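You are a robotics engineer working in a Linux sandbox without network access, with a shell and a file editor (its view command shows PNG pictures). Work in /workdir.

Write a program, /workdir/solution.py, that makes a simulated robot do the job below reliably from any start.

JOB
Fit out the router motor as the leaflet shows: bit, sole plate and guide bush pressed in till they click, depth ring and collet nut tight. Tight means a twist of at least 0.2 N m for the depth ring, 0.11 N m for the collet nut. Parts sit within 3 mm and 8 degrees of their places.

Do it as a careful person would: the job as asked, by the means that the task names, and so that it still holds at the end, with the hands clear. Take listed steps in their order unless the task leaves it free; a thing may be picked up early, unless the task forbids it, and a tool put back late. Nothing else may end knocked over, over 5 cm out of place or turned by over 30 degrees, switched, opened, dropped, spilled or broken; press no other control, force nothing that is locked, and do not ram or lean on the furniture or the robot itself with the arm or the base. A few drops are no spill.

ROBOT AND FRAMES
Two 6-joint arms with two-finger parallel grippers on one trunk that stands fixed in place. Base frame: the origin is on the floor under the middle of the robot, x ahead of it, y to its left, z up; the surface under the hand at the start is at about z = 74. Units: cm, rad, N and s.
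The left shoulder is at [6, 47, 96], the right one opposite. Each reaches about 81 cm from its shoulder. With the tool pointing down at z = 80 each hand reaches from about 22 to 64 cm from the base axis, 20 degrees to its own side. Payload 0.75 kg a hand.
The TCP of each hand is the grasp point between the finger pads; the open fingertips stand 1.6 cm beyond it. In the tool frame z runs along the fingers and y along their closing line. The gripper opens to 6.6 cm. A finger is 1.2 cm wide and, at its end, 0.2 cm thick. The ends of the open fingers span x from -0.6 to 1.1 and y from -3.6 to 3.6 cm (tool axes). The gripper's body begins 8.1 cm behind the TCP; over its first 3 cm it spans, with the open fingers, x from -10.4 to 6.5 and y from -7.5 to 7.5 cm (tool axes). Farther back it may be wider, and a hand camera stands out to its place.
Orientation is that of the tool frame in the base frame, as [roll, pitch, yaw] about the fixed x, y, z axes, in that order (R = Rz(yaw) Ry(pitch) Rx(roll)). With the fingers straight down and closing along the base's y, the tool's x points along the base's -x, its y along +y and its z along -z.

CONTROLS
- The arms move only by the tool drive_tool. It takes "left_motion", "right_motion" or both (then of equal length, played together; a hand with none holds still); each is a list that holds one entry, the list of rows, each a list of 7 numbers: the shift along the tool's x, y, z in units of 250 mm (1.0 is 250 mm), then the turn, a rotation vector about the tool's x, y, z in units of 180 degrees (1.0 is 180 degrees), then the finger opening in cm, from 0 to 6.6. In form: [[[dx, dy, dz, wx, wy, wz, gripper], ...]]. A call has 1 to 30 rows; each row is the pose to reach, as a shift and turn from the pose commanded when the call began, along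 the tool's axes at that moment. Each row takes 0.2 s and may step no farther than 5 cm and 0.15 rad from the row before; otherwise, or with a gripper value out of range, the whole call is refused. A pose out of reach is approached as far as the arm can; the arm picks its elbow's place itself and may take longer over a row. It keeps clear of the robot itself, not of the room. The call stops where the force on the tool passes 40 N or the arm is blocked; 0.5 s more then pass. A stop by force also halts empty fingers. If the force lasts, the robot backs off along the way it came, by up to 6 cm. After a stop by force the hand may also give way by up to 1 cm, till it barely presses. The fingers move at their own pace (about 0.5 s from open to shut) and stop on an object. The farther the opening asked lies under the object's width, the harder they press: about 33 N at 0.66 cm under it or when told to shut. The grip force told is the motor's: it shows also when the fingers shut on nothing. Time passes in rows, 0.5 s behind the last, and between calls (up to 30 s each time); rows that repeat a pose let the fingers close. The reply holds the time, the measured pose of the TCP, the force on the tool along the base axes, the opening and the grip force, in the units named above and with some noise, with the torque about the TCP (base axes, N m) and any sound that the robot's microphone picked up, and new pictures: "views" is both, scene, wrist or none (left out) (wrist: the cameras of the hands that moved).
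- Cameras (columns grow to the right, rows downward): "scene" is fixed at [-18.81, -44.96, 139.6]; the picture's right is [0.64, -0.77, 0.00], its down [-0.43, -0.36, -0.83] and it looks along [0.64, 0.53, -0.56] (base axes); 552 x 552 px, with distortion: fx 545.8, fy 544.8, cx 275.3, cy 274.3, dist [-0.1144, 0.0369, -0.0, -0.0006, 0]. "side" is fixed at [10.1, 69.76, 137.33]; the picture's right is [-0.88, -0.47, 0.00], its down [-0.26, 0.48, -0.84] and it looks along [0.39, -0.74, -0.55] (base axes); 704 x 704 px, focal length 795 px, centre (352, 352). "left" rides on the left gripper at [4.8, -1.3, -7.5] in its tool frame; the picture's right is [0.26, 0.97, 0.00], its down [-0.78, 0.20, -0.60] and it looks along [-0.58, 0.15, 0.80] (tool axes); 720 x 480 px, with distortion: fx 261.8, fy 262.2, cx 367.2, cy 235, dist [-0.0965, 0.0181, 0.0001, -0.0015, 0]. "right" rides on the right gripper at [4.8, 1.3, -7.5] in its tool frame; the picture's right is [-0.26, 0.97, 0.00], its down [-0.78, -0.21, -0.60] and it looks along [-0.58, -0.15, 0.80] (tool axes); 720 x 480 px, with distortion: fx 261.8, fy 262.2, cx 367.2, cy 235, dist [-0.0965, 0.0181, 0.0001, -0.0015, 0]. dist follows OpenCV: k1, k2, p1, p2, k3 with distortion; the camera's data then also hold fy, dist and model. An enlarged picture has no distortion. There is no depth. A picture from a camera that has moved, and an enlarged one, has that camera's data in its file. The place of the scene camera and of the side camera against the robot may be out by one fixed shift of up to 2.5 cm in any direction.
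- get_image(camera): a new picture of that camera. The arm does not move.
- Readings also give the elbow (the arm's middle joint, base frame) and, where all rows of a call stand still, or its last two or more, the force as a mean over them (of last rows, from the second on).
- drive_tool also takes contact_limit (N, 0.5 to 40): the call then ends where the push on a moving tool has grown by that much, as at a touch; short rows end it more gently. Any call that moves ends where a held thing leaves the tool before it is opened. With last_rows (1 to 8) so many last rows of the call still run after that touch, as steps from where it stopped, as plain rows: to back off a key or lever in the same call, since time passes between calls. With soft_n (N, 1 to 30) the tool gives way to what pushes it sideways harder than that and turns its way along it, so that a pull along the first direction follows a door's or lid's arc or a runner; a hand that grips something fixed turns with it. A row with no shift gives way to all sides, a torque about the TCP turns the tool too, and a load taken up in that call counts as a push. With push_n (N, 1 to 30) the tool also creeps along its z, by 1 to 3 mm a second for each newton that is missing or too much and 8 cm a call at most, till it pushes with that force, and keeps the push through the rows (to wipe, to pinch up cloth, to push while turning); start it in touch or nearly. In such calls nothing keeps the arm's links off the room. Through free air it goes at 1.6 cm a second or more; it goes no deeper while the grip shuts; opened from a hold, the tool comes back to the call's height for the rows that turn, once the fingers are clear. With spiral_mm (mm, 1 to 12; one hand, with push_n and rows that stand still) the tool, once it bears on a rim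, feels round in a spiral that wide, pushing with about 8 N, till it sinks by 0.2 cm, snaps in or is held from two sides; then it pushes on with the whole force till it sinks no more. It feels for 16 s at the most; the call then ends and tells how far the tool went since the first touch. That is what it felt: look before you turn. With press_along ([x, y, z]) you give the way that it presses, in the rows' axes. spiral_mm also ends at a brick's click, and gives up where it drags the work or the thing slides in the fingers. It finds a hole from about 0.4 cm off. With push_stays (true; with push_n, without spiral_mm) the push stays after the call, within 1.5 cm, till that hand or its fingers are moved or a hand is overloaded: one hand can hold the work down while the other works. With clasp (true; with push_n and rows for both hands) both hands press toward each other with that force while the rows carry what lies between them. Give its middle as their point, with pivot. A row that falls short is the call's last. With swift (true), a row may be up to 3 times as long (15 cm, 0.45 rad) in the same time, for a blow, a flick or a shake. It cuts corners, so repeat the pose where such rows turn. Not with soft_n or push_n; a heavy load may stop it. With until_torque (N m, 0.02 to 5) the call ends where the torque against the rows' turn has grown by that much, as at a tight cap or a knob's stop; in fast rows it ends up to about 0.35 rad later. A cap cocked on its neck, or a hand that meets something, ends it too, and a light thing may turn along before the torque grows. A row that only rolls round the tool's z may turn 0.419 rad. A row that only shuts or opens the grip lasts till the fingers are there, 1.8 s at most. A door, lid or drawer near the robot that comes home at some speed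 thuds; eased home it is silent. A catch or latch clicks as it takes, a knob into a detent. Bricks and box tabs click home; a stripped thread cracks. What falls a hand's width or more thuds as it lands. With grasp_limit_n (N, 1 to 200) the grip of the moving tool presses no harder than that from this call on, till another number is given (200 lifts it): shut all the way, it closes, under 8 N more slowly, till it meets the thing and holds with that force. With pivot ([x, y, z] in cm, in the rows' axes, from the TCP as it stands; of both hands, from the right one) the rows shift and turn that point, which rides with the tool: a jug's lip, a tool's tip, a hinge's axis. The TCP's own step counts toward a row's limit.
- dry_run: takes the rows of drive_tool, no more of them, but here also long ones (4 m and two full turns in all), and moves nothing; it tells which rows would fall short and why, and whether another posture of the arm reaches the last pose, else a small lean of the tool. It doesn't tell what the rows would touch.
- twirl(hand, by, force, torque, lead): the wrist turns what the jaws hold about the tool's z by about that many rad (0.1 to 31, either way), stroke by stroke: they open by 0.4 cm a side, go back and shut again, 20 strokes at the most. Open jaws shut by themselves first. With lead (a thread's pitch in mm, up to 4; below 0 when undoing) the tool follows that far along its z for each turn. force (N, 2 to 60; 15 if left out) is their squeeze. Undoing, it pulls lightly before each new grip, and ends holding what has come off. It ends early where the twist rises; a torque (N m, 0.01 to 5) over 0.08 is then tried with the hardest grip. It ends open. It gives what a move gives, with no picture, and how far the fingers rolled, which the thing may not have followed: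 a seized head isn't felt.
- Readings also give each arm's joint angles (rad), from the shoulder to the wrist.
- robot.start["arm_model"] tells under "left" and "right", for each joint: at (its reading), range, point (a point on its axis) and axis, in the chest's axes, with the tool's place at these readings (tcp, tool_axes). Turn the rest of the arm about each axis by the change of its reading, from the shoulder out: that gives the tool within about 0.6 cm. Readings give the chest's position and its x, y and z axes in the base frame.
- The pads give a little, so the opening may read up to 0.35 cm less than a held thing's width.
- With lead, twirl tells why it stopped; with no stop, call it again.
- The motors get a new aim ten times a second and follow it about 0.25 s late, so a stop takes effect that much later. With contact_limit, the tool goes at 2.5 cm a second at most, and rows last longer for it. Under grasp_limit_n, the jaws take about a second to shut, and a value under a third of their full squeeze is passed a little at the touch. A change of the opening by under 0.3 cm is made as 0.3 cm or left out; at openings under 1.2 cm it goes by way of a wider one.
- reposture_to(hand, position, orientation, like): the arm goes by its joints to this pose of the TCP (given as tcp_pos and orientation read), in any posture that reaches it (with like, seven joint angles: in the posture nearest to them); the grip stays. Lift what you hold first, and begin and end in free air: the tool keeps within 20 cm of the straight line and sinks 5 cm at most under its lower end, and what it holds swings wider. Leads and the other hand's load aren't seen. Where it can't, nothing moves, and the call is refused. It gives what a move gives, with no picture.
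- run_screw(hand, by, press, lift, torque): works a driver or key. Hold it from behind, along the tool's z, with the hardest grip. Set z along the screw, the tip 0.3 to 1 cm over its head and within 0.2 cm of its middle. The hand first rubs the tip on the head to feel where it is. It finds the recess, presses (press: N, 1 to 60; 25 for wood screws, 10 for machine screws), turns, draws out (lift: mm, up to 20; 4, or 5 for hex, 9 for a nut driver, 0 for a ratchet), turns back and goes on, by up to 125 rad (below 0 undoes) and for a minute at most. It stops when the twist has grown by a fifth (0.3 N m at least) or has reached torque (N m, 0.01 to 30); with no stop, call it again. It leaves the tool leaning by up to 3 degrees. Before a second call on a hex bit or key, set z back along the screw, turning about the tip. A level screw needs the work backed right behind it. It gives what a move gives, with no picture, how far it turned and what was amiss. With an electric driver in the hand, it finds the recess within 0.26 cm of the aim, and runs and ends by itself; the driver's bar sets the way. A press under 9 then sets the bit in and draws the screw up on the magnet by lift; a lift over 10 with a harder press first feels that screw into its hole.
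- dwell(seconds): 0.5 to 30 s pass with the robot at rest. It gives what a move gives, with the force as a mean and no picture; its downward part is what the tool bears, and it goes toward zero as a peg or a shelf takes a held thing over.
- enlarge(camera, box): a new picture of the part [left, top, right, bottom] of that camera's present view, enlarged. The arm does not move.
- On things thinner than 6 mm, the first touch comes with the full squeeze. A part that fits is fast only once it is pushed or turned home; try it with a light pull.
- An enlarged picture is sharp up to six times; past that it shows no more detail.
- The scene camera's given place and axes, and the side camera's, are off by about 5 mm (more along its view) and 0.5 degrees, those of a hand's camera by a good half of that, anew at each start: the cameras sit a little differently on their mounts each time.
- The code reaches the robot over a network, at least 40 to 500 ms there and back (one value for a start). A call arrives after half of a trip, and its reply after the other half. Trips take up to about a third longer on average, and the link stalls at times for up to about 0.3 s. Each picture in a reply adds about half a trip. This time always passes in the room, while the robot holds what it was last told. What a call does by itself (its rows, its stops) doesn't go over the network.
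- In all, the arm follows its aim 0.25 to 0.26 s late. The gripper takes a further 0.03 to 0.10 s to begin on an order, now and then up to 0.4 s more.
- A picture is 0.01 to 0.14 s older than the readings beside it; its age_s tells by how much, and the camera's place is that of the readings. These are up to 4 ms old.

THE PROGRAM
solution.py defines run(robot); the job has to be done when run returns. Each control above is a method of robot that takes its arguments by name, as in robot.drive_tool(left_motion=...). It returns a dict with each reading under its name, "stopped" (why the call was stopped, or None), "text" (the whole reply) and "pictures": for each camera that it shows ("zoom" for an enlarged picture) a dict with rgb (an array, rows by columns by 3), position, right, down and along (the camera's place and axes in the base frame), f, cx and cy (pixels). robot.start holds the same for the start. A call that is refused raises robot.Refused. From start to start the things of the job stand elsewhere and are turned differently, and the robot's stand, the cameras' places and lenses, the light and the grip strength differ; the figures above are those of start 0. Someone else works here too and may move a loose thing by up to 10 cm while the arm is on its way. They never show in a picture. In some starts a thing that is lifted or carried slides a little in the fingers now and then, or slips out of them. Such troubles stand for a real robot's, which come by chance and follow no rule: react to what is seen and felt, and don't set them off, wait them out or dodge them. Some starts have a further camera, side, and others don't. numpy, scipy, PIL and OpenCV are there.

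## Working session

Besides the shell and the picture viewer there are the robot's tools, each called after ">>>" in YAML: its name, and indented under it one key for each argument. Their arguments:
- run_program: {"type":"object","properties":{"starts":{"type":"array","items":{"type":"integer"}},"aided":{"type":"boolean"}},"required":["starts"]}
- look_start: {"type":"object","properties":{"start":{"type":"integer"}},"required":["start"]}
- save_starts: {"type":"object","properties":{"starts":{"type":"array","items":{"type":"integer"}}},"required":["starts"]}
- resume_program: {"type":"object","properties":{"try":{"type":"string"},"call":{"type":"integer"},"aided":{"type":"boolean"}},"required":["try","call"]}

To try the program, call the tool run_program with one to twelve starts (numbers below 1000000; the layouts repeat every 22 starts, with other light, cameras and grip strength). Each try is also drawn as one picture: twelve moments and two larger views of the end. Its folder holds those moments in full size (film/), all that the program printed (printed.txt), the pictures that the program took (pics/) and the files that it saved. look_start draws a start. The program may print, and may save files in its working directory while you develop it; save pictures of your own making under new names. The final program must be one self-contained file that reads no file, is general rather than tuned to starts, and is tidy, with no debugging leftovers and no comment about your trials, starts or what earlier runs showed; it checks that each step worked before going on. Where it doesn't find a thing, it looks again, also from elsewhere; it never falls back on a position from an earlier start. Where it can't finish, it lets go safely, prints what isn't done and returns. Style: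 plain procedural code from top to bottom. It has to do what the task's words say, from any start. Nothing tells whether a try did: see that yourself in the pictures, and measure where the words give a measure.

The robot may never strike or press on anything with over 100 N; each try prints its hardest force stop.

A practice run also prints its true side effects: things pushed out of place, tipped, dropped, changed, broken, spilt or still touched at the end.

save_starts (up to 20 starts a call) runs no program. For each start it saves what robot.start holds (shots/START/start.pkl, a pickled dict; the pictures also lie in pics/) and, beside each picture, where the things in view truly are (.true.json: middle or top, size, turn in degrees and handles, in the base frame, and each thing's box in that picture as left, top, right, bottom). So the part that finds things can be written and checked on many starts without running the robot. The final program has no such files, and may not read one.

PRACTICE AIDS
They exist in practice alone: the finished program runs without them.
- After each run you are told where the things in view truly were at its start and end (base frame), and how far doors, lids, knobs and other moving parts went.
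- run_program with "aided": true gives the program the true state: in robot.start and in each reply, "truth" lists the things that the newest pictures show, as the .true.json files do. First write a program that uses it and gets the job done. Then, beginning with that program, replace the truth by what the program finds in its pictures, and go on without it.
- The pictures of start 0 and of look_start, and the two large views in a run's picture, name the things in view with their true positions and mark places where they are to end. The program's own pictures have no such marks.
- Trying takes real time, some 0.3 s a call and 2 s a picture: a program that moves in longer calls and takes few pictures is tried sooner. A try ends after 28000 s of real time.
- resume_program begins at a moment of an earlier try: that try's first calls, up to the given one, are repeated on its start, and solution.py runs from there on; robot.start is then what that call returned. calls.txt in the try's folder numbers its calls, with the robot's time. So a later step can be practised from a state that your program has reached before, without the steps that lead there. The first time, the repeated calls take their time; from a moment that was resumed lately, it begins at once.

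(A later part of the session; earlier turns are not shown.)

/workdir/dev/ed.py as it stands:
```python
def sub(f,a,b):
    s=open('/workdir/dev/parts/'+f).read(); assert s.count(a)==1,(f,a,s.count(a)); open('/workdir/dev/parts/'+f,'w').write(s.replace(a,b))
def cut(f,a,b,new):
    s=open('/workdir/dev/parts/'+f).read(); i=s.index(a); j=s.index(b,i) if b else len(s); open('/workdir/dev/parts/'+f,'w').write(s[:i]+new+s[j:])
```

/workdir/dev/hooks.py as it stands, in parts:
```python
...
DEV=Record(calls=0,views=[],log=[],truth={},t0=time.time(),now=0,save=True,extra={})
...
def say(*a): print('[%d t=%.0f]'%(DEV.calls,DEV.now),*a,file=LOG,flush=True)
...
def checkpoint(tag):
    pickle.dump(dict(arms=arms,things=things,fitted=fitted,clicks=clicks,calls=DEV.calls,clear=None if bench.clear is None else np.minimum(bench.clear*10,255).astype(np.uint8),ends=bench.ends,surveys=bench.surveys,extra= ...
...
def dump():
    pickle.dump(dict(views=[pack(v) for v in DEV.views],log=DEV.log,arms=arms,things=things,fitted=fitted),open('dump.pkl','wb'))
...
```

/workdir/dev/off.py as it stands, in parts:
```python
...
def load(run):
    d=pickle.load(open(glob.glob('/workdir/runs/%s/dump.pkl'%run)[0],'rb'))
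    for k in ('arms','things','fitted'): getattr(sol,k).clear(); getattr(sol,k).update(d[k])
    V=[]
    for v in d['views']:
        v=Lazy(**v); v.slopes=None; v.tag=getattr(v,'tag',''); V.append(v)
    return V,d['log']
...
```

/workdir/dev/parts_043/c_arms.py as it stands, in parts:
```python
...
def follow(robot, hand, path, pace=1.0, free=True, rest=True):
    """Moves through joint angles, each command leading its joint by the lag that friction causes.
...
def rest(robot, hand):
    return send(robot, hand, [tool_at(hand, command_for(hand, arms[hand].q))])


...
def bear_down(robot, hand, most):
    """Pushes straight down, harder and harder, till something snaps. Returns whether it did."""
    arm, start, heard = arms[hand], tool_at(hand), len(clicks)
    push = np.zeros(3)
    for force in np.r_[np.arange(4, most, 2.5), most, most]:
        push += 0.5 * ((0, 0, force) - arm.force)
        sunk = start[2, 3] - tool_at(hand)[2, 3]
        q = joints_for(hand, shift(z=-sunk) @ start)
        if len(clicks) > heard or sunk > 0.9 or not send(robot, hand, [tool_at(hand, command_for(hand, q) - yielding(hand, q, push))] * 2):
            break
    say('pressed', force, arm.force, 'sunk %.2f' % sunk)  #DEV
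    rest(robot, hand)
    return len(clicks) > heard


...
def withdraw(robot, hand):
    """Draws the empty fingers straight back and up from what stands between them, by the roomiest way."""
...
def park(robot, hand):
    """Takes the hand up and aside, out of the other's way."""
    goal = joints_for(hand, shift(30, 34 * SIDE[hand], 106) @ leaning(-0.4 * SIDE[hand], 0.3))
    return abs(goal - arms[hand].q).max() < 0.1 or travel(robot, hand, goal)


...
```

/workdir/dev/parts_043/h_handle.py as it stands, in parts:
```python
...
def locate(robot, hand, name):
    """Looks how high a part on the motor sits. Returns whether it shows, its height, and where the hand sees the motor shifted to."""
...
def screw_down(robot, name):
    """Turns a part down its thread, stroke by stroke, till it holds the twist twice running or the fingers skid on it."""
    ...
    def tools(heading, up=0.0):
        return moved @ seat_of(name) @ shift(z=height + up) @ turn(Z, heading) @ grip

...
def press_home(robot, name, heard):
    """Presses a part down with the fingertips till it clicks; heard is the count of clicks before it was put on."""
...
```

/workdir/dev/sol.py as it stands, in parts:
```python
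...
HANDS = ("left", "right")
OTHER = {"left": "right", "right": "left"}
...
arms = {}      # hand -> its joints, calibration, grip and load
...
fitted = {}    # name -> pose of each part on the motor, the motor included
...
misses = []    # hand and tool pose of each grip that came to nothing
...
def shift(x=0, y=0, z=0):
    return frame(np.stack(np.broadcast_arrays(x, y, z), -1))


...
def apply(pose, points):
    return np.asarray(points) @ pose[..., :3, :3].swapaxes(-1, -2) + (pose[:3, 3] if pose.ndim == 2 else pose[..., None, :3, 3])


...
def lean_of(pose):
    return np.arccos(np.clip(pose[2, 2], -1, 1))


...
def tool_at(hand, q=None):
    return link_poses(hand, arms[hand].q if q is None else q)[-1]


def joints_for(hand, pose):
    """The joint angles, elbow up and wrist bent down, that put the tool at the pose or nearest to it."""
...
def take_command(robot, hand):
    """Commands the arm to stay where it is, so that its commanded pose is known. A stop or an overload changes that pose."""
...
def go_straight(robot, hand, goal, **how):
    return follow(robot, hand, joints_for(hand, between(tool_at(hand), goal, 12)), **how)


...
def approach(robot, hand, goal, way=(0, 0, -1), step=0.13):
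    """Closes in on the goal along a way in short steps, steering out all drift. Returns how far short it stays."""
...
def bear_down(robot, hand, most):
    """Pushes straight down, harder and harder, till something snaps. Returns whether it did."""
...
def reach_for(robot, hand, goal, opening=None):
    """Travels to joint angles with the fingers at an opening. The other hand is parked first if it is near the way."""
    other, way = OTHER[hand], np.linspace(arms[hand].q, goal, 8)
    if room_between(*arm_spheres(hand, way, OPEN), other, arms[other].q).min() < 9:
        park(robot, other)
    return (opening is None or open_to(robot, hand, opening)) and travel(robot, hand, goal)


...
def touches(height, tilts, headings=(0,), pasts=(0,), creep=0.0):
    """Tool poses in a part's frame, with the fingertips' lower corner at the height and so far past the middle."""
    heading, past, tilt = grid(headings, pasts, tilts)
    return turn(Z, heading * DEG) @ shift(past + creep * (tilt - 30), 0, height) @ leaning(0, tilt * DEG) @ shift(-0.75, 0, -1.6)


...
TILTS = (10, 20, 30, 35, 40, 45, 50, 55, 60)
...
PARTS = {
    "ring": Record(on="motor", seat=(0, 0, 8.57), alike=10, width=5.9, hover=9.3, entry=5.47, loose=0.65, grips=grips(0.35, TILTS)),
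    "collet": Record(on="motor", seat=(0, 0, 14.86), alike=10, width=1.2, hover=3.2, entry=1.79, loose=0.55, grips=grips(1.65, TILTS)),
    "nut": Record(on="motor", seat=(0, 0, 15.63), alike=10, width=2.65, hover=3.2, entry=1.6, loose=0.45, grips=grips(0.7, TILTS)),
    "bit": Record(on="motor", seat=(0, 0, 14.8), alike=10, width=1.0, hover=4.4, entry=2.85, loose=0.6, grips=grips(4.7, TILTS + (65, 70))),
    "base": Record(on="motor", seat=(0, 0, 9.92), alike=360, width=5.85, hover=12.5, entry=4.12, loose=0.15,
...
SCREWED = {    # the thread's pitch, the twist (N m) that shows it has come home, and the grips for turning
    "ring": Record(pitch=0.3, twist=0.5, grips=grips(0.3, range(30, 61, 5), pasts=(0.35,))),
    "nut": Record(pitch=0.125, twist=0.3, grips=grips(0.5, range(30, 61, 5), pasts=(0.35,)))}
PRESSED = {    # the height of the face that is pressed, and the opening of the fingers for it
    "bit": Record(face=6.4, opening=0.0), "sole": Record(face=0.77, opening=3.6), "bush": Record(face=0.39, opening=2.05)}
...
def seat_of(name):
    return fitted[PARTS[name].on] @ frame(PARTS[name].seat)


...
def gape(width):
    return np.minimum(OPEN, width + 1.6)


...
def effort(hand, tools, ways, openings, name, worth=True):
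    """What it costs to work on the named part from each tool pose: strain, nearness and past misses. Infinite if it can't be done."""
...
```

>>> run_program:
  starts: [141]

```text
start 141: the program ran to its end; ended at 976 s after 676 calls; force stops 0; side effects: none; picture: runs/045_start141/film.png
truly, at the start (base frame, cm): collet middle [30.7, -27.5, 75.3], turned -98.0 degrees; router base middle [45.0, 14.9, 78.8], turned -98.0 degrees; chip shield middle [45.0, -26.9, 76.9], turned 13.0 degrees; depth ring middle [35.5, 13.7, 74.7], turned -8.0 degrees; collet nut middle [31.6, 2.4, 75.1], turned 39.0 degrees; template bit middle [43.9, -22.0, 77.6], turned -77.0 degrees; sole plate middle [31.0, 26.8, 75.8], turned -53.0 degrees; guide bush middle [35.1, -20.3, 74.7], turned 105.0 degrees; collet block middle [43.9, -22.0, 74.9], turned -77.0 degrees; leaflet middle [61.1, -7.8, 87.3], turned -90.0 degrees; sole rest middle [31.0, 26.8, 74.7], turned -53.0 degrees
truly, at the end (base frame, cm): collet middle [42.5, -1.0, 90.1], turned 162.0 degrees; router base middle [45.0, 14.9, 78.8], turned -98.0 degrees; chip shield middle [45.0, -27.0, 76.9], turned 13.0 degrees; depth ring middle [42.5, -1.0, 83.2], turned -78.0 degrees; collet nut middle [42.5, -1.0, 90.7], turned 47.0 degrees; template bit middle [42.5, -0.9, 92.6], turned -129.0 degrees; sole plate middle [31.0, 26.8, 75.8], turned -53.0 degrees; guide bush middle [35.1, -20.3, 74.7], turned 105.0 degrees; sole rest middle [31.0, 26.8, 74.7], turned -53.0 degrees; collet block middle [43.9, -22.1, 74.9], turned -77.0 degrees
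Not done: bit, base, shield, sole, bush
```

```bash
cd /workdir && tail -60 runs/045_start141/log.txt | cut -c1-260; ls runs/045_start141/pics | tail -12
```

```text
[330 t=486] look 0.78 [-0.24  0.05  0.29 -0.1  -0.   -0.  ]
[332 t=488] look 0.80 [ 0.01 -0.   -0.05 -0.1  -0.   -0.1 ]
[342 t=499] gripped 2.62 32.2 [-0.09  0.05  0.08 -0.2  -0.5   0.4 ]
[344 t=501] load 0.74 (0.74) open 2.62 slip [ 0.26  0.08 -0.04  0.8  -0.8  -0.  ] at  []
[344 t=501] insert nut left [0.698] heading 291 True
[349 t=510] load 0.78 (0.78) open 2.62 slip [ 0.13 -0.03 -0.1   0.1   0.   -0.  ] at [ -0.09  -0.03   2.89   0.2   -0.   -70.  ] [(0.75, array([0.03, 0.05, 0.09])), (0.73, array([-0.12,  0.07,  0.05]))]
[352 t=513] load 0.77 (0.77) open 2.62 slip [ 0.01  0.02 -0.    0.1  -0.1  -0.  ] at [ -0.01   0.05   2.5    0.3    0.1  -69.9 ] [(0.79, array([0.01, 0.1 , 0.09])), (0.76, array([-0.16,  0.04,  0.06]))]
[360 t=521] short -0.04 [[8.0, 6.0, 6.0, 5.0, 8.0, 8.0, 9.0], [-5.0, -2.0, 0.0, 1.0, -4.0, -7.0, -5.0]] [-0.6  1.9 -0.8]
[362 t=524] height 0.40 [ 1.8 -3.4 -2.1]
[364 t=524] load 0.77 (0.77) open 2.62 slip [ 0.05  0.01 -0.03  0.2  -0.3  -0.  ] at [  0.03  -0.01   0.38   0.1   -0.5  -70.  ] [(0.76, array([-0.03,  0.1 ,  0.08])), (0.74, array([-0.16,  0.02,  0.09]))]
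[367 t=529] locate nut right 0.73 [ 0.    0.02  0.38 -0.2  -0.6   0.  ] 0.75 [-0.17 -0.01  0.1 ]
[367 t=529] checkpoint nut_on
[367 t=529] stroke right [ 40. 110. -10.]
[371 t=540] locate nut right 0.81 [-0.05  0.01  0.39  0.2   0.7   0.  ] 0.76 [-0.08 -0.02  0.08]
[392 t=566] open 2.58: 0.11 0.04 0.07 0.07 0.10 open 2.58
[397 t=575] locate nut right 0.81 [-0.03  0.    0.35  0.2   0.8  -0.  ] 0.75 [-0.09 -0.03  0.07]
[409 t=594] open 2.58: 0.05 -0.00 0.02 0.09 0.08 open 2.48
[414 t=602] locate nut right 0.81 [ 0.02  0.01  0.3   0.5  -0.4  -0.  ] 0.73 [-0.1  -0.01  0.07]
[427 t=623] open 2.55: 0.09 -0.00 0.05 0.11 0.11 open 2.48
[432 t=631] locate nut right 0.79 [-0.03 -0.01  0.27  0.2   0.7   0.  ] 0.75 [-0.09 -0.01  0.07]
[443 t=650] open 2.58: -0.02 0.02 0.07 0.11 0.12 open 2.58
[448 t=658] locate nut right 0.78 [ 0.02 -0.01  0.23  0.3  -0.2  -0.  ] 0.74 [-0.08 -0.    0.08]
[459 t=677] open 2.52: 0.10 0.05 0.08 0.12 0.13 open 2.48
[464 t=685] locate nut right 0.81 [ 0.02  0.01  0.18  0.5  -0.4  -0.  ] 0.74 [-0.09 -0.01  0.08]
[476 t=704] open 2.55: -0.04 -0.03 0.08 0.10 0.13 open 2.48
[481 t=713] locate nut right 0.78 [-0.01 -0.02  0.15  0.2   0.3  -0.  ] 0.75 [-0.08 -0.01  0.09]
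[492 t=731] open 2.58: 0.01 0.06 0.08 0.11 0.10 open 2.58
[497 t=739] locate nut right 0.79 [-0.03 -0.01  0.1   0.2   0.8   0.  ] 0.75 [-0.12 -0.02  0.09]
[510 t=760] open 2.55: 0.10 -0.01 0.08 0.09 0.04 open 2.48
[515 t=768] locate nut right 0.82 [ 0.02  0.01  0.05  0.4  -0.3  -0.  ] 0.75 [-0.09 -0.02  0.08]
[534 t=799] open 2.55: 0.07 -0.02 0.08 0.09 0.03 0.02 -0.02 -0.02 0.13 0.09 -0.06 0.20 open 2.48
[539 t=807] locate nut right 0.80 [-0.04  0.    0.01  0.3   0.9  -0.  ] 0.75 [-0.12 -0.    0.09]
[551 t=823] open 2.58: 0.14 0.19 0.27 0.44 open 2.48
[556 t=828] locate nut right 0.82 [-0.01  0.01  0.    0.4   0.2  -0.  ] 0.73 [-0.1  -0.02  0.07]
[568 t=846] open 2.55: 0.17 0.06 0.17 0.30 0.36 open 2.48
[572 t=851] checkpoint nut
[572 t=851] PLAN bit ('0.0', 'right', 'tilt 35', '')
[575 t=856] look 0.82 [-0.29  0.09  0.07  0.2   2.    0.  ]
[577 t=858] look 0.81 [-0.02  0.01  0.02  0.1   0.3  -0.  ]
[589 t=871] gripped 0.85 32.2 [ 0.03 -0.02 -0.   -0.2   0.2  -0.3 ]
[591 t=873] load 0.80 (0.76) open 0.85 slip [ 0.56 -0.14 -0.22 -0.2  -4.   -0.  ] at  []
[591 t=873] insert bit right [0.16] heading 21 True
[596 t=883] load 0.71 (0.71) open 0.85 slip [-0.26  0.13  0.09  0.5   1.7   0.  ] at [-0.3   0.09  4.56  0.3   1.7  20.1 ] [(0.76, array([-0.01,  0.24,  0.1 ])), (0.65, array([-0.14,  0.01,  0.2 ]))]
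[599 t=885] load 0.74 (0.74) open 0.85 slip [ 0.02 -0.01  0.01 -0.1   0.1   0.  ] at [-0.17  0.13  3.75 -0.2   0.2  20.2 ] [(0.74, array([-0.  ,  0.18,  0.09])), (0.68, array([-0.12,  0.01,  0.15]))]
[623 t=907] short 0.01 [[2.0, 3.0, 4.0, -1.0, -0.0, 1.0, 1.0, 1.0, -1.0, -3.0], [0.0, 0.0, 1.0, -0.0, 1.0, 0.0, 1.0, 2.0, 1.0, 3.0]] [ 0.2 -0.1 -1.7]
[636 t=919] height 0.53 [0.9 1.9 1.1]
[638 t=919] load 0.82 (0.82) open 0.85 slip [-0.06 -0.03  0.02 -0.3   0.3   0.  ] at [ 0.01  0.06  0.55  0.   -0.2  20.4 ] [(0.73, array([0.01, 0.15, 0.08])), (0.71, array([-0.07,  0.  ,  0.06]))]
[641 t=924] locate bit left 0.76 [ 0.01 -0.01  0.54 -0.3  -0.    0.  ] 0.76 [0.01 0.12 0.07]
[641 t=924] checkpoint bit_on
[641 t=924] press bit left -1.7320508075688774 29.999999999999993 clicks 0
[645 t=936] locate bit left 0.82 [-0.07  0.02  0.61 -0.3   0.8   0.  ] 0.74 [-0.01 -0.07  0.14]
[648 t=940] pressed 6.5 [ 2.  -5.3  0.6] sunk 1.11
[652 t=945] locate bit left 0.82 [-0.08  0.02  0.59 -0.4   1.1   0.  ] 0.75 [-0.03 -0.04  0.14]
[656 t=950] pressed 9.0 [ 1.8 -3.   0.9] sunk 1.24
[660 t=954] locate bit left 0.81 [-0.08  0.02  0.6  -0.3   1.   -0.  ] 0.74 [-0.05 -0.02  0.13]
[664 t=960] pressed 9.0 [ 2.3 -3.  -0.5] sunk 1.63
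[668 t=963] locate bit left 0.82 [-0.08  0.02  0.59 -0.4   1.1  -0.  ] 0.75 [-0.02 -0.01  0.34]
[671 t=968] pressed 6.5 [ 2.5 -5.4  1. ] sunk 1.38
[675 t=972] locate bit left 0.81 [-0.07  0.03  0.59 -0.3   1.    0.  ] 0.76 [-0.03 -0.03  0.14]
[676 t=976] end, real 956 s
693_zoom.json
693_zoom.png
697_zoom.json
697_zoom.png
704_zoom.json
704_zoom.png
712_zoom.json
712_zoom.png
720_zoom.json
720_zoom.png
727_zoom.json
727_zoom.png
```

```bash
cd /workdir/dev && cat > t25.py <<'E'
import pickle,sys,numpy as np
np.set_printoptions(suppress=True,precision=3,linewidth=220)
import sol
from sol import *
d=pickle.load(open('/workdir/runs/%s/dump.pkl'%sys.argv[1],'rb'))
sol.arms.update(d['arms'])
a,b=int(sys.argv[2]),int(sys.argv[3])
for h,ar in d['arms'].items(): print(h,ar.offset,ar.sag,ar.drag)
for l in d['log']:
    if l['kind']=='send' and a<=l['call']<=b:
        off=d['arms'][l['hand']].offset
        print(l['call'],l['hand'],len(l['cmd']),'cmd',l['cmd'][-1],'q',l['q'],'q-cmd',l['q']-l['cmd'][-1],'tip',apply(tool_at(l['hand'],l['q']+off),(0.75,0,1.6)),'F',l['force'],l['opening'])
print(d['fitted']['bit'])
E
python t25.py 045_start141 638 660; ls /workdir/runs/045_start141/pics | wc -l
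```

```text
left [ 0.016 -0.     0.004 -0.001  0.006 -0.002] [0.    0.021 0.009 0.    0.001 0.   ] [0.003 0.019 0.009 0.005 0.006 0.005]
right [ 0.034  0.004 -0.008 -0.058 -0.039 -0.025] [0.    0.023 0.007 0.    0.001 0.   ] [0.003 0.021 0.01  0.005 0.006 0.005]
639 right 3 cmd [ 0.978  0.517  1.225 -0.355  0.969  0.836] q [ 0.978  0.543  1.233 -0.356  0.969  0.838] q-cmd [ 0.     0.026  0.008 -0.001 -0.001  0.002] tip [42.91  -0.413 94.068] F [0.7 1.9 0.5] 1.87
640 right 11 cmd [ 1.012  0.402  1.143 -0.324  1.164  0.784] q [ 1.014  0.425  1.152 -0.322  1.165  0.783] q-cmd [ 0.002  0.024  0.008  0.003  0.001 -0.001] tip [ 40.219  -1.325 102.241] F [ 1.   0.2 -0.7] 1.87
642 right 15 cmd [ 0.489 -0.494  2.06   0.02   1.302  0.154] q [ 0.492 -0.48   2.066  0.021  1.305  0.157] q-cmd [0.003 0.014 0.006 0.001 0.003 0.003] tip [ 29.753 -33.989 104.205] F [0.4 0.8 1.1] 1.87
643 left 3 cmd [-0.558  0.233  1.842 -1.362  0.723  1.816] q [-0.559  0.252  1.853 -1.368  0.72   1.822] q-cmd [-0.     0.019  0.011 -0.007 -0.003  0.006] tip [42.688  8.802 96.817] F [ 0.1 -0.3 -0.3] 0.0
644 left 28 cmd [-1.095  0.991  0.208  0.552  1.869 -1.437] q [-1.099  1.027  0.196  0.552  1.875 -1.436] q-cmd [-0.004  0.035 -0.012  0.001  0.006  0.002] tip [41.519  1.621 97.477] F [ 0.1 -0.3 -0.9] 0.0
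646 left 6 cmd [-1.095  1.034  0.209  0.549  1.855 -1.447] q [-1.095  1.013  0.333  0.535  1.801 -1.48 ] q-cmd [ 0.001 -0.021  0.124 -0.015 -0.054 -0.033] tip [41.699  1.562 94.314] F [-0.3  1.6  0.1] 0.0
647 left 1 cmd [-1.095  0.985  0.324  0.535  1.8   -1.48 ] q [-1.095  1.023  0.336  0.534  1.798 -1.484] q-cmd [-0.     0.038  0.012 -0.001 -0.003 -0.004] tip [41.692  1.526 93.646] F [ 2.5 -4.7 -1.1] 0.0
648 left 2 cmd [-1.097  1.002  0.329  0.523  1.792 -1.484] q [-1.095  1.032  0.35   0.516  1.784 -1.488] q-cmd [ 0.002  0.03   0.021 -0.007 -0.008 -0.004] tip [41.503  1.288 92.536] F [ 2.  -5.3  0.6] 0.0
649 left 1 cmd [-1.095  1.004  0.341  0.516  1.783 -1.488] q [-1.095  1.022  0.346  0.515  1.783 -1.489] q-cmd [-0.001  0.018  0.005 -0.001  0.    -0.001] tip [41.518  1.161 93.242] F [-1.7  5.   0.3] 0.0
650 left 8 cmd [-1.095  0.992  0.209  0.552  1.869 -1.437] q [-1.095  0.981  0.292  0.541  1.834 -1.456] q-cmd [ 0.    -0.011  0.082 -0.011 -0.035 -0.018] tip [41.616  1.81  97.337] F [-1.1  2.2 -0.8] 0.0
653 left 7 cmd [-1.095  1.033  0.209  0.549  1.856 -1.447] q [-1.096  1.004  0.333  0.538  1.803 -1.478] q-cmd [-0.001 -0.029  0.124 -0.011 -0.052 -0.031] tip [41.669  1.574 94.843] F [ 1.8 -2.9  1.4] 0.0
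654 left 1 cmd [-1.096  0.976  0.324  0.538  1.802 -1.478] q [-1.096  1.014  0.319  0.539  1.811 -1.475] q-cmd [ 0.     0.038 -0.005  0.001  0.009  0.002] tip [41.666  1.578 94.684] F [ 1.7 -3.9 -0.5] 0.0
655 left 2 cmd [-1.098  0.992  0.312  0.528  1.806 -1.475] q [-1.097  1.015  0.308  0.526  1.811 -1.472] q-cmd [ 0.002  0.023 -0.004 -0.002  0.005  0.003] tip [41.508  1.302 94.78 ] F [-1.7  3.4 -0.2] 0.0
656 left 2 cmd [-1.097  1.008  0.301  0.519  1.818 -1.47 ] q [-1.097  1.038  0.306  0.519  1.819 -1.47 ] q-cmd [-0.     0.03   0.005 -0.     0.001  0.001] tip [41.278  1.402 93.446] F [ 1.8 -3.   0.9] 0.0
657 left 1 cmd [-1.097  1.01   0.297  0.519  1.818 -1.47 ] q [-1.097  1.034  0.316  0.519  1.815 -1.472] q-cmd [ 0.     0.024  0.019 -0.001 -0.004 -0.003] tip [41.278  1.413 93.416] F [ 2.3 -2.6  0.8] 0.0
658 left 8 cmd [-1.095  0.992  0.209  0.552  1.869 -1.438] q [-1.092  0.985  0.313  0.541  1.824 -1.462] q-cmd [ 0.003 -0.007  0.104 -0.011 -0.044 -0.025] tip [41.764  1.939 96.5  ] F [ 1.4 -3.3  0.1] 0.0
[[ 1.    -0.012  0.    42.938]
 [ 0.012  1.     0.    -0.507]
 [ 0.     0.     1.    89.298]
 [ 0.     0.     0.     1.   ]]
226
```

View /workdir/runs/045_start141/pics/704_zoom.png

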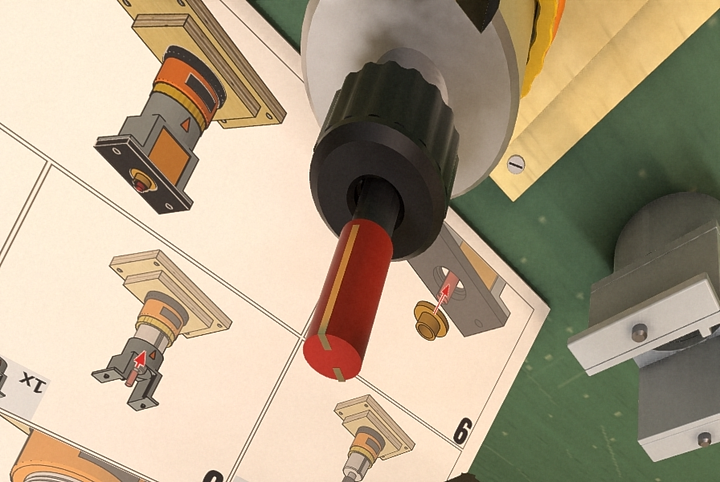

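```bash
cd /workdir/dev && sed -n 222,363p parts/h_handle.py; cat ed.py
```

```text
def longest_stroke(name):
    """The hand, grip, and first and last heading for the longest easy turn round a part on the motor."""
    headings, best = np.arange(150, -151, -5) * DEG, (-np.inf, None, None, 0, 0)
    for hand, grip in product(HANDS, SCREWED[name].grips):
        costs = effort(hand, seat_of(name) @ turn(Z, headings) @ grip, ((0, 0), (2, 0)), gape(PARTS[name].width), name)
        for first in range(len(headings) - 6):
            for last in range(first + 6, min(first + 25, len(headings))):
                worth = (last - first) / 8 - costs[first:last + 1].max()
                if worth > best[0]:
                    best = worth, hand, grip, headings[first], headings[last]
    return best[1:]


def screw_down(robot, name):
    """Turns a part down its thread, stroke by stroke, till it holds the twist twice running or the fingers skid on it."""
    thread, (hand, grip, first, last) = SCREWED[name], longest_stroke(name)
    height, moved, firm, spare = fitted[name][2, 3] - seat_of(name)[2, 3], np.eye(4), 0, 0

    def tools(heading, up=0.0):
        return moved @ seat_of(name) @ shift(z=height + up) @ turn(Z, heading) @ grip

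    say('stroke', hand, np.degrees([np.pi - lean_of(grip), first, last]))  #DEV
    if hand is None or not (park(robot, OTHER[hand]) and reach_for(robot, hand, joints_for(hand, tools(first, 1.4)), gape(PARTS[name].width))):
        return False
    for _ in range(30):
        shows, height, moved = locate(robot, hand, name)
        approach(robot, hand, tools(first), step=0.25)
        gripped = set_grip(robot, hand, 0) > PARTS[name].width - 0.4
        heading, stuck = first, False
        line = 'open %.2f:' % arms[hand].opening  #DEV
        while gripped and heading > last + 0.01 and not stuck:
            near = height / thread.pitch - (first - heading) / (2 * np.pi) < 0.4
            way = np.linspace(heading, max(last, heading - (0.15 if near else 0.45)), 5)[1:]
            heading, path = way[-1], joints_for(hand, tools(way, (way - first) * thread.pitch / (2 * np.pi)))
            turned = follow(robot, hand, path, free=False, rest=False)
            gripped = turned and arms[hand].opening > PARTS[name].width - 0.4 and norm(arms[hand].force) < 28
            stuck = twist_on(hand) > thread.twist
            line += ' %.2f' % twist_on(hand)  #DEV
        say(line, 'open %.2f' % arms[hand].opening)  #DEV
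        rest(robot, hand)
        set_grip(robot, hand, gape(PARTS[name].width))
        take_command(robot, hand)
        down = shows and height < 0.06 + 0.2 * thread.pitch
        firm = stuck * (1 + firm * (first - heading < 0.8))
        spare += down * (first - heading)
        if down and (firm >= 2 or spare > 7):
            break
        way = np.r_[heading, np.linspace(heading, first, 16)]
        follow(robot, hand, joints_for(hand, tools(way, np.r_[1.0, np.full(16, 1.4)])))
    withdraw(robot, hand)
    return down and (firm >= 2 or spare > 7)


def press_home(robot, name, heard):
    """Presses a part down with the fingertips till it clicks; heard is the count of clicks before it was put on."""
    press = PRESSED[name]
    holds = touches(press.face, TILTS, range(0, 360, 15))
    costs = np.array([effort(hand, fitted[name] @ holds, ((0, 0), (2.5, 0)), press.opening, name) for hand in HANDS]) + 2 * holds[:, 2, 2]
    hand, hold = HANDS[costs.min(1).argmin()], holds[costs.min(0).argmin()]
    above = joints_for(hand, shift(z=2.5) @ fitted[name] @ hold)
    say('press', name, hand, costs.min(), np.degrees(np.pi - lean_of(hold)), 'clicks', len(clicks) - heard)  #DEV
    if not (np.isfinite(costs.min()) and reach_for(robot, hand, above, press.opening)):
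        return False
    for force in (30, 34, 37, 37, None):
        shows, height, moved = locate(robot, hand, name)
        if force is None or height < 0.28 and len(clicks) > heard:
            break
        approach(robot, hand, moved @ shift(z=-0.15) @ fitted[name] @ hold, step=0.2)
        bear_down(robot, hand, force)
        go_straight(robot, hand, shift(z=2.5) @ fitted[name] @ hold, pace=0.5, free=False)
        take_command(robot, hand)
    return shows and height < (0.28 if len(clicks) > heard else 0.08)


# ---------------------------------------------------------------- the job

def still_loose():
    return [name for name in ("block", *PARTS) if name not in fitted]


def fetch(robot, name):
    """Finds a part and picks it up. If that grip won't serve at the motor, sets it down again at a handier place."""
    if name not in things:
        survey(robot, still_loose(), name)
        say('survey', {key: pv(pose)[[0, 1, 5]].tolist() for key, pose in things.items()})  #DEV
    job = name in things and next(filter(None, (plan(name, grips) for grips in grip_sets(name, things[name]))), None)
    say('PLAN', name, job and ("%.1f" % job.cost, job.hand, 'tilt %.0f' % np.degrees(np.pi - lean_of(job.grip)), 'via bench' * (job.place is not None)))  #DEV
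    if not job:
        things.pop(name, None)
    elif not pick(robot, name, job.hand, job.grip, job.pose):
        misses.append((job.hand, job.pose @ job.grip))
    elif job.place is not None:
        put_down(robot, job.hand)


def put_on(robot, name):
    """Brings a part from the bench to its place on the motor. Returns whether it sits there."""
    if not any(map(holding, HANDS)):
        fetch(robot, name)
    hand = next(filter(holding, HANDS), None)
    if hand is None:
        return False
    if not insert(robot, hand):
        put_down(robot, hand)
        return False
    height = (tool_at(hand) @ arms[hand].load[1])[2, 3] - seat_of(name)[2, 3]
    fitted[name] = seat_of(name) @ shift(z=height)
    let_go(robot, hand)
    for viewer in (OTHER[hand], hand):
        shows, height, _ = locate(robot, viewer, name)
        if shows and height < (PARTS[name].loose + 0.3 if name in SCREWED or name in PRESSED else 0.28):
            return True
    things[name] = fitted.pop(name)
    return False


def fit_part(robot, name):
    """Puts a part on and makes it fast. Returns whether that worked."""
    heard = len(clicks)
    if not any(put_on(robot, name) for _ in range(10)):
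        return False
    checkpoint(name + '_on')  #DEV
    if name in SCREWED and not screw_down(robot, name) or name in PRESSED and not press_home(robot, name, heard):
        return False
    fitted[name] = seat_of(name)
    checkpoint(name)  #DEV
    return True


def run(robot):
    wake(robot)
    left = list(PARTS)
    if calibrate(robot):
        say('calibrated', pv(fitted['motor']))  #DEV
        survey(robot, still_loose())
        say('survey', {key: pv(pose)[[0, 1, 5]].tolist() for key, pose in things.items()})  #DEV
        while left and fit_part(robot, left[0]):
            left.pop(0)
    for hand in HANDS:
        put_down(robot, hand)
        park(robot, hand)
    print("Not done: " + ", ".join(left) if left else "The router is fitted out.")
def sub(f,a,b):
    s=open('/workdir/dev/parts/'+f).read(); assert s.count(a)==1,(f,a,s.count(a)); open('/workdir/dev/parts/'+f,'w').write(s.replace(a,b))
def cut(f,a,b,new):
    s=open('/workdir/dev/parts/'+f).read(); i=s.index(a); j=s.index(b,i) if b else len(s); open('/workdir/dev/parts/'+f,'w').write(s[:i]+new+s[j:])
```

```bash
cd /workdir/dev && cat > e.py <<'E'
from ed import *
cut('h_handle.py','def press_home(','# ---------------------------------------------------------------- the job','''def press_home(robot, name, heard):
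    """Presses a part down with the fingertips till it clicks; heard is the count of clicks before it was put on."""
    press = PRESSED[name]
    holds = touches(press.face, TILTS, range(0, 360, 15))
    costs = {hand: effort(hand, fitted[name] @ holds, ((0, 0), (2.5, 0)), press.opening, name) + 2 * holds[:, 2, 2] for hand in HANDS}
    hand = min(HANDS, key=lambda hand: costs[hand].min())
    hold = holds[costs[hand].argmin()]
    say('press', name, hand, costs[hand].min(), np.degrees(np.pi - lean_of(hold)), 'clicks', len(clicks) - heard)  #DEV
    if np.isfinite(costs[hand].min()) and reach_for(robot, hand, joints_for(hand, shift(z=2.5) @ fitted[name] @ hold), press.opening):
        for force in (30, 34, 37, None):
            shows, height, moved = locate(robot, hand, name)
            if shows and height < (0.28 if len(clicks) > heard else 0.08 if force is None else -np.inf):
                return True
            if force:
                approach(robot, hand, moved @ shift(z=-0.15) @ fitted[name] @ hold, step=0.2)
                bear_down(robot, hand, force)
                go_straight(robot, hand, shift(z=2.5) @ fitted[name] @ hold, pace=0.5, free=False)
                take_command(robot, hand)
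    misses.append((hand, fitted[name] @ hold))
    return False


def make_fast(robot, name, heard):
    if name in SCREWED:
        return screw_down(robot, name)
    return name not in PRESSED or press_home(robot, name, heard)


''')
cut('h_handle.py','''    if name in SCREWED and not screw_down''','''    fitted[name] = seat_of(name)
    checkpoint(name)''','''    if not any(make_fast(robot, name, heard) for _ in range(3)):
        return False
''')
E
python e.py; grep -h "^\[.*\] \(press \|pressed\|locate \(bit\|sole\|bush\)\)" /workdir/runs/043_start10[0-3]/log.txt | cut -c1-150
```

```text
[767 t=1100] locate bit left 0.73 [-0.04  0.01  0.68 -0.    1.7   0.  ] 0.73 [0.02 0.11 0.05]
[767 t=1100] press bit left -1.4752604766023487 40.00000000000001 clicks 0
[771 t=1110] locate bit left 0.77 [-0.12  0.05  0.69  0.6   2.4  -0.  ] 0.67 [-0.01  0.08  0.13]
[799 t=1138] pressed 21.5 [ 0.5 -2.6 15.8] sunk 0.66
[803 t=1142] locate bit left 0.75 [-0.09 -0.02  0.02 -0.7   2.    0.  ] 0.69 [-0.    0.08  0.13]
[1139 t=1676] locate sole right 0.81 [-0.01 -0.02  0.14  0.   -0.2   0.  ] 0.8 [-0.05 -0.01  0.1 ]
[1139 t=1676] press sole left -1.3686042743479094 40.00000000000001 clicks 0
[1143 t=1686] locate sole left 0.81 [ 0.02  0.    0.   -0.3   0.3   0.  ] 0.54 [ 0.1  -0.09  0.21]
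[1167 t=1710] pressed 26.5 [ 2.4 -2.6 20.9] sunk 0.22
[1171 t=1714] locate sole left 0.79 [ 0.02 -0.05 -0.03 -0.4   0.2   0.  ] 0.64 [ 0.05 -0.02  0.1 ]
[1223 t=1781] locate bush left 0.84 [ 0.02  0.02  0.12 -0.1  -0.   -0.  ] 0.74 [ 0.07 -0.06  0.06]
[1223 t=1781] press bush left 0.19272675891281632 40.00000000000001 clicks 0
[1227 t=1791] locate bush left 0.83 [ 0.    0.01  0.14  0.2  -0.2  -0.  ] 0.75 [ 0.09 -0.04  0.07]
[1259 t=1822] pressed 26.5 [ 3.5 -3.5 20.4] sunk 0.17
[1263 t=1826] locate bush left 0.84 [-0.02  0.    0.02  0.2  -0.2   0.  ] 0.75 [ 0.13 -0.04  0.08]
[729 t=1007] locate bit left 0.74 [-0.01 -0.01  0.6  -0.2   0.4   0.  ] 0.75 [-0.01  0.07  0.02]
[729 t=1007] press bit left -1.6405430860670824 29.999999999999993 clicks 0
[733 t=1017] locate bit left 0.76 [-0.05 -0.03  0.58 -1.1   0.9  -0.  ] 0.74 [-0.03  0.02  0.12]
[768 t=1048] pressed 19.0 [ 0.7  0.4 12.2] sunk 0.43
[772 t=1052] locate bit left 0.75 [-0.02 -0.05 -0.11 -1.5   0.4  -0.  ] 0.74 [-0.03  0.03  0.14]
[924 t=1246] locate sole right 0.75 [-0.01 -0.01  0.14  0.2  -0.   -0.  ] 0.7 [-0.05 -0.    0.08]
[924 t=1246] press sole left -1.569988342513517 29.999999999999993 clicks 0
[928 t=1255] locate sole left 0.76 [-0.03 -0.04  0.17 -0.6   0.3   0.1 ] 0.71 [ 0.03 -0.05  0.06]
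[952 t=1278] pressed 26.5 [ 4.  -5.  23.9] sunk 0.21
[956 t=1282] locate sole left 0.68 [-0.04 -0.02  0.08 -0.9   0.3   0.  ] 0.72 [ 0.07 -0.08  0.01]
[1021 t=1359] locate bush left 0.84 [ 0.01  0.01  0.11  0.   -0.   -0.  ] 0.73 [ 0.01 -0.03  0.06]
[1021 t=1359] press bush left 0.004645523707015098 29.999999999999993 clicks 0
[1025 t=1369] locate bush left 0.80 [-0.01  0.    0.14  0.2  -0.2   0.  ] 0.74 [ 0.02 -0.05  0.11]
[1050 t=1393] pressed 29.0 [ 1.4 -0.7 24.1] sunk 0.20
[1054 t=1397] locate bush left 0.81 [-0.02 -0.    0.02  0.2  -0.2  -0.  ] 0.74 [ 0.03 -0.05  0.12]
[645 t=979] locate bit left 0.70 [-0.01  0.03  0.73  1.1  -0.7  -0.  ] 0.73 [0.02 0.03 0.09]
[645 t=979] press bit left -1.7320508075688774 29.999999999999993 clicks 0
[649 t=988] locate bit left 0.77 [-0.06  0.1   0.73  2.7   0.2   0.  ] 0.72 [0.1  0.11 0.13]
[669 t=1009] pressed 19.0 [ 3.2 -1.4 15.9] sunk 0.51
[673 t=1012] locate bit left 0.81 [-0.06 -0.03 -0.11 -1.4   1.5  -0.  ] 0.72 [0.08 0.14 0.13]
[882 t=1319] locate sole right 0.74 [-0.02  0.    0.16  0.   -0.1   0.  ] 0.71 [0.08 0.09 0.05]
[882 t=1319] press sole left -1.6985127405585723 29.999999999999993 clicks 0
[886 t=1327] locate sole left 0.75 [ 0.    0.04  0.2  -0.1  -0.5   0.  ] 0.77 [0.15 0.09 0.02]
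[911 t=1353] pressed 26.5 [ 1.9 -1.7 20.9] sunk 0.13
[915 t=1357] locate sole left 0.73 [-0.02  0.01  0.09 -0.3  -0.1   0.  ] 0.77 [ 0.16  0.08 -0.02]
[962 t=1416] locate bush right 0.83 [-0.01  0.02  0.15  0.1  -0.2  -0.  ] 0.77 [0.01 0.08 0.07]
[962 t=1416] press bush left -0.017968888224630275 29.999999999999993 clicks 0
[966 t=1426] locate bush left 0.81 [-0.    0.02  0.14  0.2  -0.2   0.  ] 0.69 [0.17 0.17 0.1 ]
[992 t=1453] pressed 26.5 [ 5.1 -2.8 19.6] sunk 0.13
[996 t=1457] locate bush left 0.79 [-0.02 -0.01  0.02  0.2  -0.2  -0.  ] 0.74 [0.16 0.18 0.1 ]
[683 t=1113] locate bit left 0.73 [-0.02 -0.04  0.75  0.   -0.1  -0.  ] 0.7 [-0.08  0.06 -0.06]
[683 t=1113] press bit left -1.969615506024416 10.000000000000014 clicks 0
[687 t=1125] locate bit left 0.79 [-0.04 -0.01  0.8   0.3   0.3  -0.  ] 0.77 [ 0.07 -0.07  0.13]
[706 t=1147] pressed 19.0 [ 1.  -0.7 11.2] sunk 0.72
[710 t=1151] locate bit left 0.80 [-0.03 -0.09 -0.09 -2.    0.5  -0.  ] 0.77 [ 0.09 -0.09  0.14]
[1039 t=1681] locate sole right 0.74 [-0.02 -0.01  0.15 -0.1  -0.1   0.  ] 0.72 [0.09 0.01 0.02]
[1039 t=1681] press sole left -1.9257053034654954 10.000000000000014 clicks 0
[1043 t=1691] locate sole left 0.63 [ 0.03 -0.09  0.32  0.6   0.8   0.  ] 0.63 [0.09 0.03 0.05]
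[1071 t=1723] pressed 26.5 [-1.8  0.6 20.3] sunk 0.13
[1075 t=1727] locate sole left 0.64 [ 0.01 -0.02  0.26  1.2   0.2   0.  ] 0.74 [ 0.08 -0.02  0.04]
[1126 t=1804] locate bush right 0.85 [-0.01 -0.01  0.11  0.2   0.2  -0.  ] 0.78 [0.03 0.   0.04]
[1126 t=1804] press bush left -0.1648009848012688 20.000000000000004 clicks 0
[1130 t=1815] locate bush left 0.80 [-0.02 -0.01  0.16  0.5   0.2   0.  ] 0.69 [ 0.07 -0.08  0.15]
[1163 t=1853] pressed 29.0 [ 3.5 -3.3 25.3] sunk 0.12
[1167 t=1857] locate bush left 0.79 [-0.01 -0.    0.07  0.5   0.2   0.  ] 0.72 [ 0.08 -0.1   0.11]
```

```bash
cd /workdir && for f in runs/0{3,4}*_start*/log.txt; do python - "$f" <<'E'
import sys,re
L=open(sys.argv[1]).read().splitlines(); cur=None; res={}
for l in L:
    b=l.split('] ',1)[-1]
    if b.startswith('PLAN') : cur=b.split()[1]; res.setdefault(cur,[0,0])
    if cur and b.startswith('pressed'): res[cur][0]+=1
    if cur and b.startswith('!!') and ('snap' in b or 'click' in b): res[cur][1]+=1
odd={k:v for k,v in res.items() if (k in('bit','sole','bush') and v!=[1,1] and v!=[0,0]) or (k not in('bit','sole','bush') and v!=[0,0])}
if odd: print(sys.argv[1],odd)
E
done; grep -h '!!' runs/043_*/log.txt | cut -d' ' -f3- | sed 's/[0-9.]\+/N/g' | sort | uniq -c | sort -rn | head -20 | cut -c1-250
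```

```text
runs/036_start12/log.txt {'bit': [2, 1]}
runs/036_start2/log.txt {'bush': [2, 1]}
runs/036_start20/log.txt {'bit': [2, 1]}
runs/038_start42/log.txt {'bit': [2, 1]}
runs/043_start104/log.txt {'bit': [2, 1]}
runs/045_start141/log.txt {'bit': [4, 0]}
     36 !! drive_tool ['heard: snap']
      6 !! drive_tool ['stopped in row N (left hand): the held thing left the tool; the commanded pose is now the measured one']
      1 !! drive_tool ['stopped in row N (right hand): the held thing left the tool; the commanded pose is now the measured one']
      1 !! drive_tool ['heard: thud', 'stopped in row N (right hand): the held thing left the tool; the commanded pose is now the measured one']
      1 !! drive_tool ['heard: thud', 'stopped in row N (left hand): the held thing left the tool; the commanded pose is now the measured one']
```

```bash
cd /workdir/dev && cat > e.py <<'E'
from ed import *
cut('h_handle.py','        for force in (30, 34, 37, None):','    misses.append((hand, fitted[name] @ hold))','''        moved = locate(robot, hand, name)[2]
        for force in (30, 34, 37):
            approach(robot, hand, moved @ shift(z=-0.15) @ fitted[name] @ hold, step=0.2)
            bear_down(robot, hand, force)
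            go_straight(robot, hand, shift(z=2.5) @ fitted[name] @ hold, pace=0.5, free=False)
            take_command(robot, hand)
            shows, height, moved = locate(robot, hand, name)
            if len(clicks) > heard and shows and height < 0.4:
                return True
''')
sub('c_arms.py','till something snaps. Returns whether it did."""','till something snaps."""')
sub('c_arms.py','''    rest(robot, hand)
    return len(clicks) > heard
''','''    rest(robot, hand)
''')
cut('h_handle.py','''    say('stroke', hand,''','''        shows, height, moved = locate(robot, hand, name)
        approach(robot, hand, tools(first)''','''    say('stroke', hand, np.degrees([np.pi - lean_of(grip), first, last]))  #DEV
    if hand is None:
        return False
    there = park(robot, OTHER[hand]) and reach_for(robot, hand, joints_for(hand, tools(first, 1.4)), gape(PARTS[name].width))
    for _ in range(30 if there else 0):
''')
cut('h_handle.py','''        if down and (firm >= 2 or spare > 7):''','def press_home','''        if down and (firm >= 2 or spare > 7):
            withdraw(robot, hand)
            return True
        way = np.r_[heading, np.linspace(heading, first, 16)]
        follow(robot, hand, joints_for(hand, tools(way, np.r_[1.0, np.full(16, 1.4)])))
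    misses.append((hand, tools((first + last) / 2)))
    return False


''')
E
python e.py; python build.py full.py; sed -n '/^def screw_down/,/^def still_loose/p' parts/h_handle.py | grep -v '#DEV'; sed -n '/^def bear_down/,/^def set_grip/p' parts/c_arms.py
```

```text
def screw_down(robot, name):
    """Turns a part down its thread, stroke by stroke, till it holds the twist twice running or the fingers skid on it."""
    thread, (hand, grip, first, last) = SCREWED[name], longest_stroke(name)
    height, moved, firm, spare = fitted[name][2, 3] - seat_of(name)[2, 3], np.eye(4), 0, 0

    def tools(heading, up=0.0):
        return moved @ seat_of(name) @ shift(z=height + up) @ turn(Z, heading) @ grip

    if hand is None:
        return False
    there = park(robot, OTHER[hand]) and reach_for(robot, hand, joints_for(hand, tools(first, 1.4)), gape(PARTS[name].width))
    for _ in range(30 if there else 0):
        shows, height, moved = locate(robot, hand, name)
        approach(robot, hand, tools(first), step=0.25)
        gripped = set_grip(robot, hand, 0) > PARTS[name].width - 0.4
        heading, stuck = first, False
        while gripped and heading > last + 0.01 and not stuck:
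            near = height / thread.pitch - (first - heading) / (2 * np.pi) < 0.4
            way = np.linspace(heading, max(last, heading - (0.15 if near else 0.45)), 5)[1:]
            heading, path = way[-1], joints_for(hand, tools(way, (way - first) * thread.pitch / (2 * np.pi)))
            turned = follow(robot, hand, path, free=False, rest=False)
            gripped = turned and arms[hand].opening > PARTS[name].width - 0.4 and norm(arms[hand].force) < 28
            stuck = twist_on(hand) > thread.twist
        rest(robot, hand)
        set_grip(robot, hand, gape(PARTS[name].width))
        take_command(robot, hand)
        down = shows and height < 0.06 + 0.2 * thread.pitch
        firm = stuck * (1 + firm * (first - heading < 0.8))
        spare += down * (first - heading)
        if down and (firm >= 2 or spare > 7):
            withdraw(robot, hand)
            return True
        way = np.r_[heading, np.linspace(heading, first, 16)]
        follow(robot, hand, joints_for(hand, tools(way, np.r_[1.0, np.full(16, 1.4)])))
    misses.append((hand, tools((first + last) / 2)))
    return False


def press_home(robot, name, heard):
    """Presses a part down with the fingertips till it clicks; heard is the count of clicks before it was put on."""
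    press = PRESSED[name]
    holds = touches(press.face, TILTS, range(0, 360, 15))
    costs = {hand: effort(hand, fitted[name] @ holds, ((0, 0), (2.5, 0)), press.opening, name) + 2 * holds[:, 2, 2] for hand in HANDS}
    hand = min(HANDS, key=lambda hand: costs[hand].min())
    hold = holds[costs[hand].argmin()]
    if np.isfinite(costs[hand].min()) and reach_for(robot, hand, joints_for(hand, shift(z=2.5) @ fitted[name] @ hold), press.opening):
        moved = locate(robot, hand, name)[2]
        for force in (30, 34, 37):
            approach(robot, hand, moved @ shift(z=-0.15) @ fitted[name] @ hold, step=0.2)
            bear_down(robot, hand, force)
            go_straight(robot, hand, shift(z=2.5) @ fitted[name] @ hold, pace=0.5, free=False)
            take_command(robot, hand)
            shows, height, moved = locate(robot, hand, name)
            if len(clicks) > heard and shows and height < 0.4:
                return True
    misses.append((hand, fitted[name] @ hold))
    return False


def make_fast(robot, name, heard):
    if name in SCREWED:
        return screw_down(robot, name)
    return name not in PRESSED or press_home(robot, name, heard)


# ---------------------------------------------------------------- the job

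def still_loose():
def bear_down(robot, hand, most):
    """Pushes straight down, harder and harder, till something snaps."""
    arm, start, heard = arms[hand], tool_at(hand), len(clicks)
    push = np.zeros(3)
    for force in np.r_[np.arange(4, most, 2.5), most, most]:
        push += 0.5 * ((0, 0, force) - arm.force)
        sunk = start[2, 3] - tool_at(hand)[2, 3]
        q = joints_for(hand, shift(z=-sunk) @ start)
        if len(clicks) > heard or sunk > 0.9 or not send(robot, hand, [tool_at(hand, command_for(hand, q) - yielding(hand, q, push))] * 2):
            break
    say('pressed', force, arm.force, 'sunk %.2f' % sunk)  #DEV
    rest(robot, hand)


def set_grip(robot, hand, opening):
```

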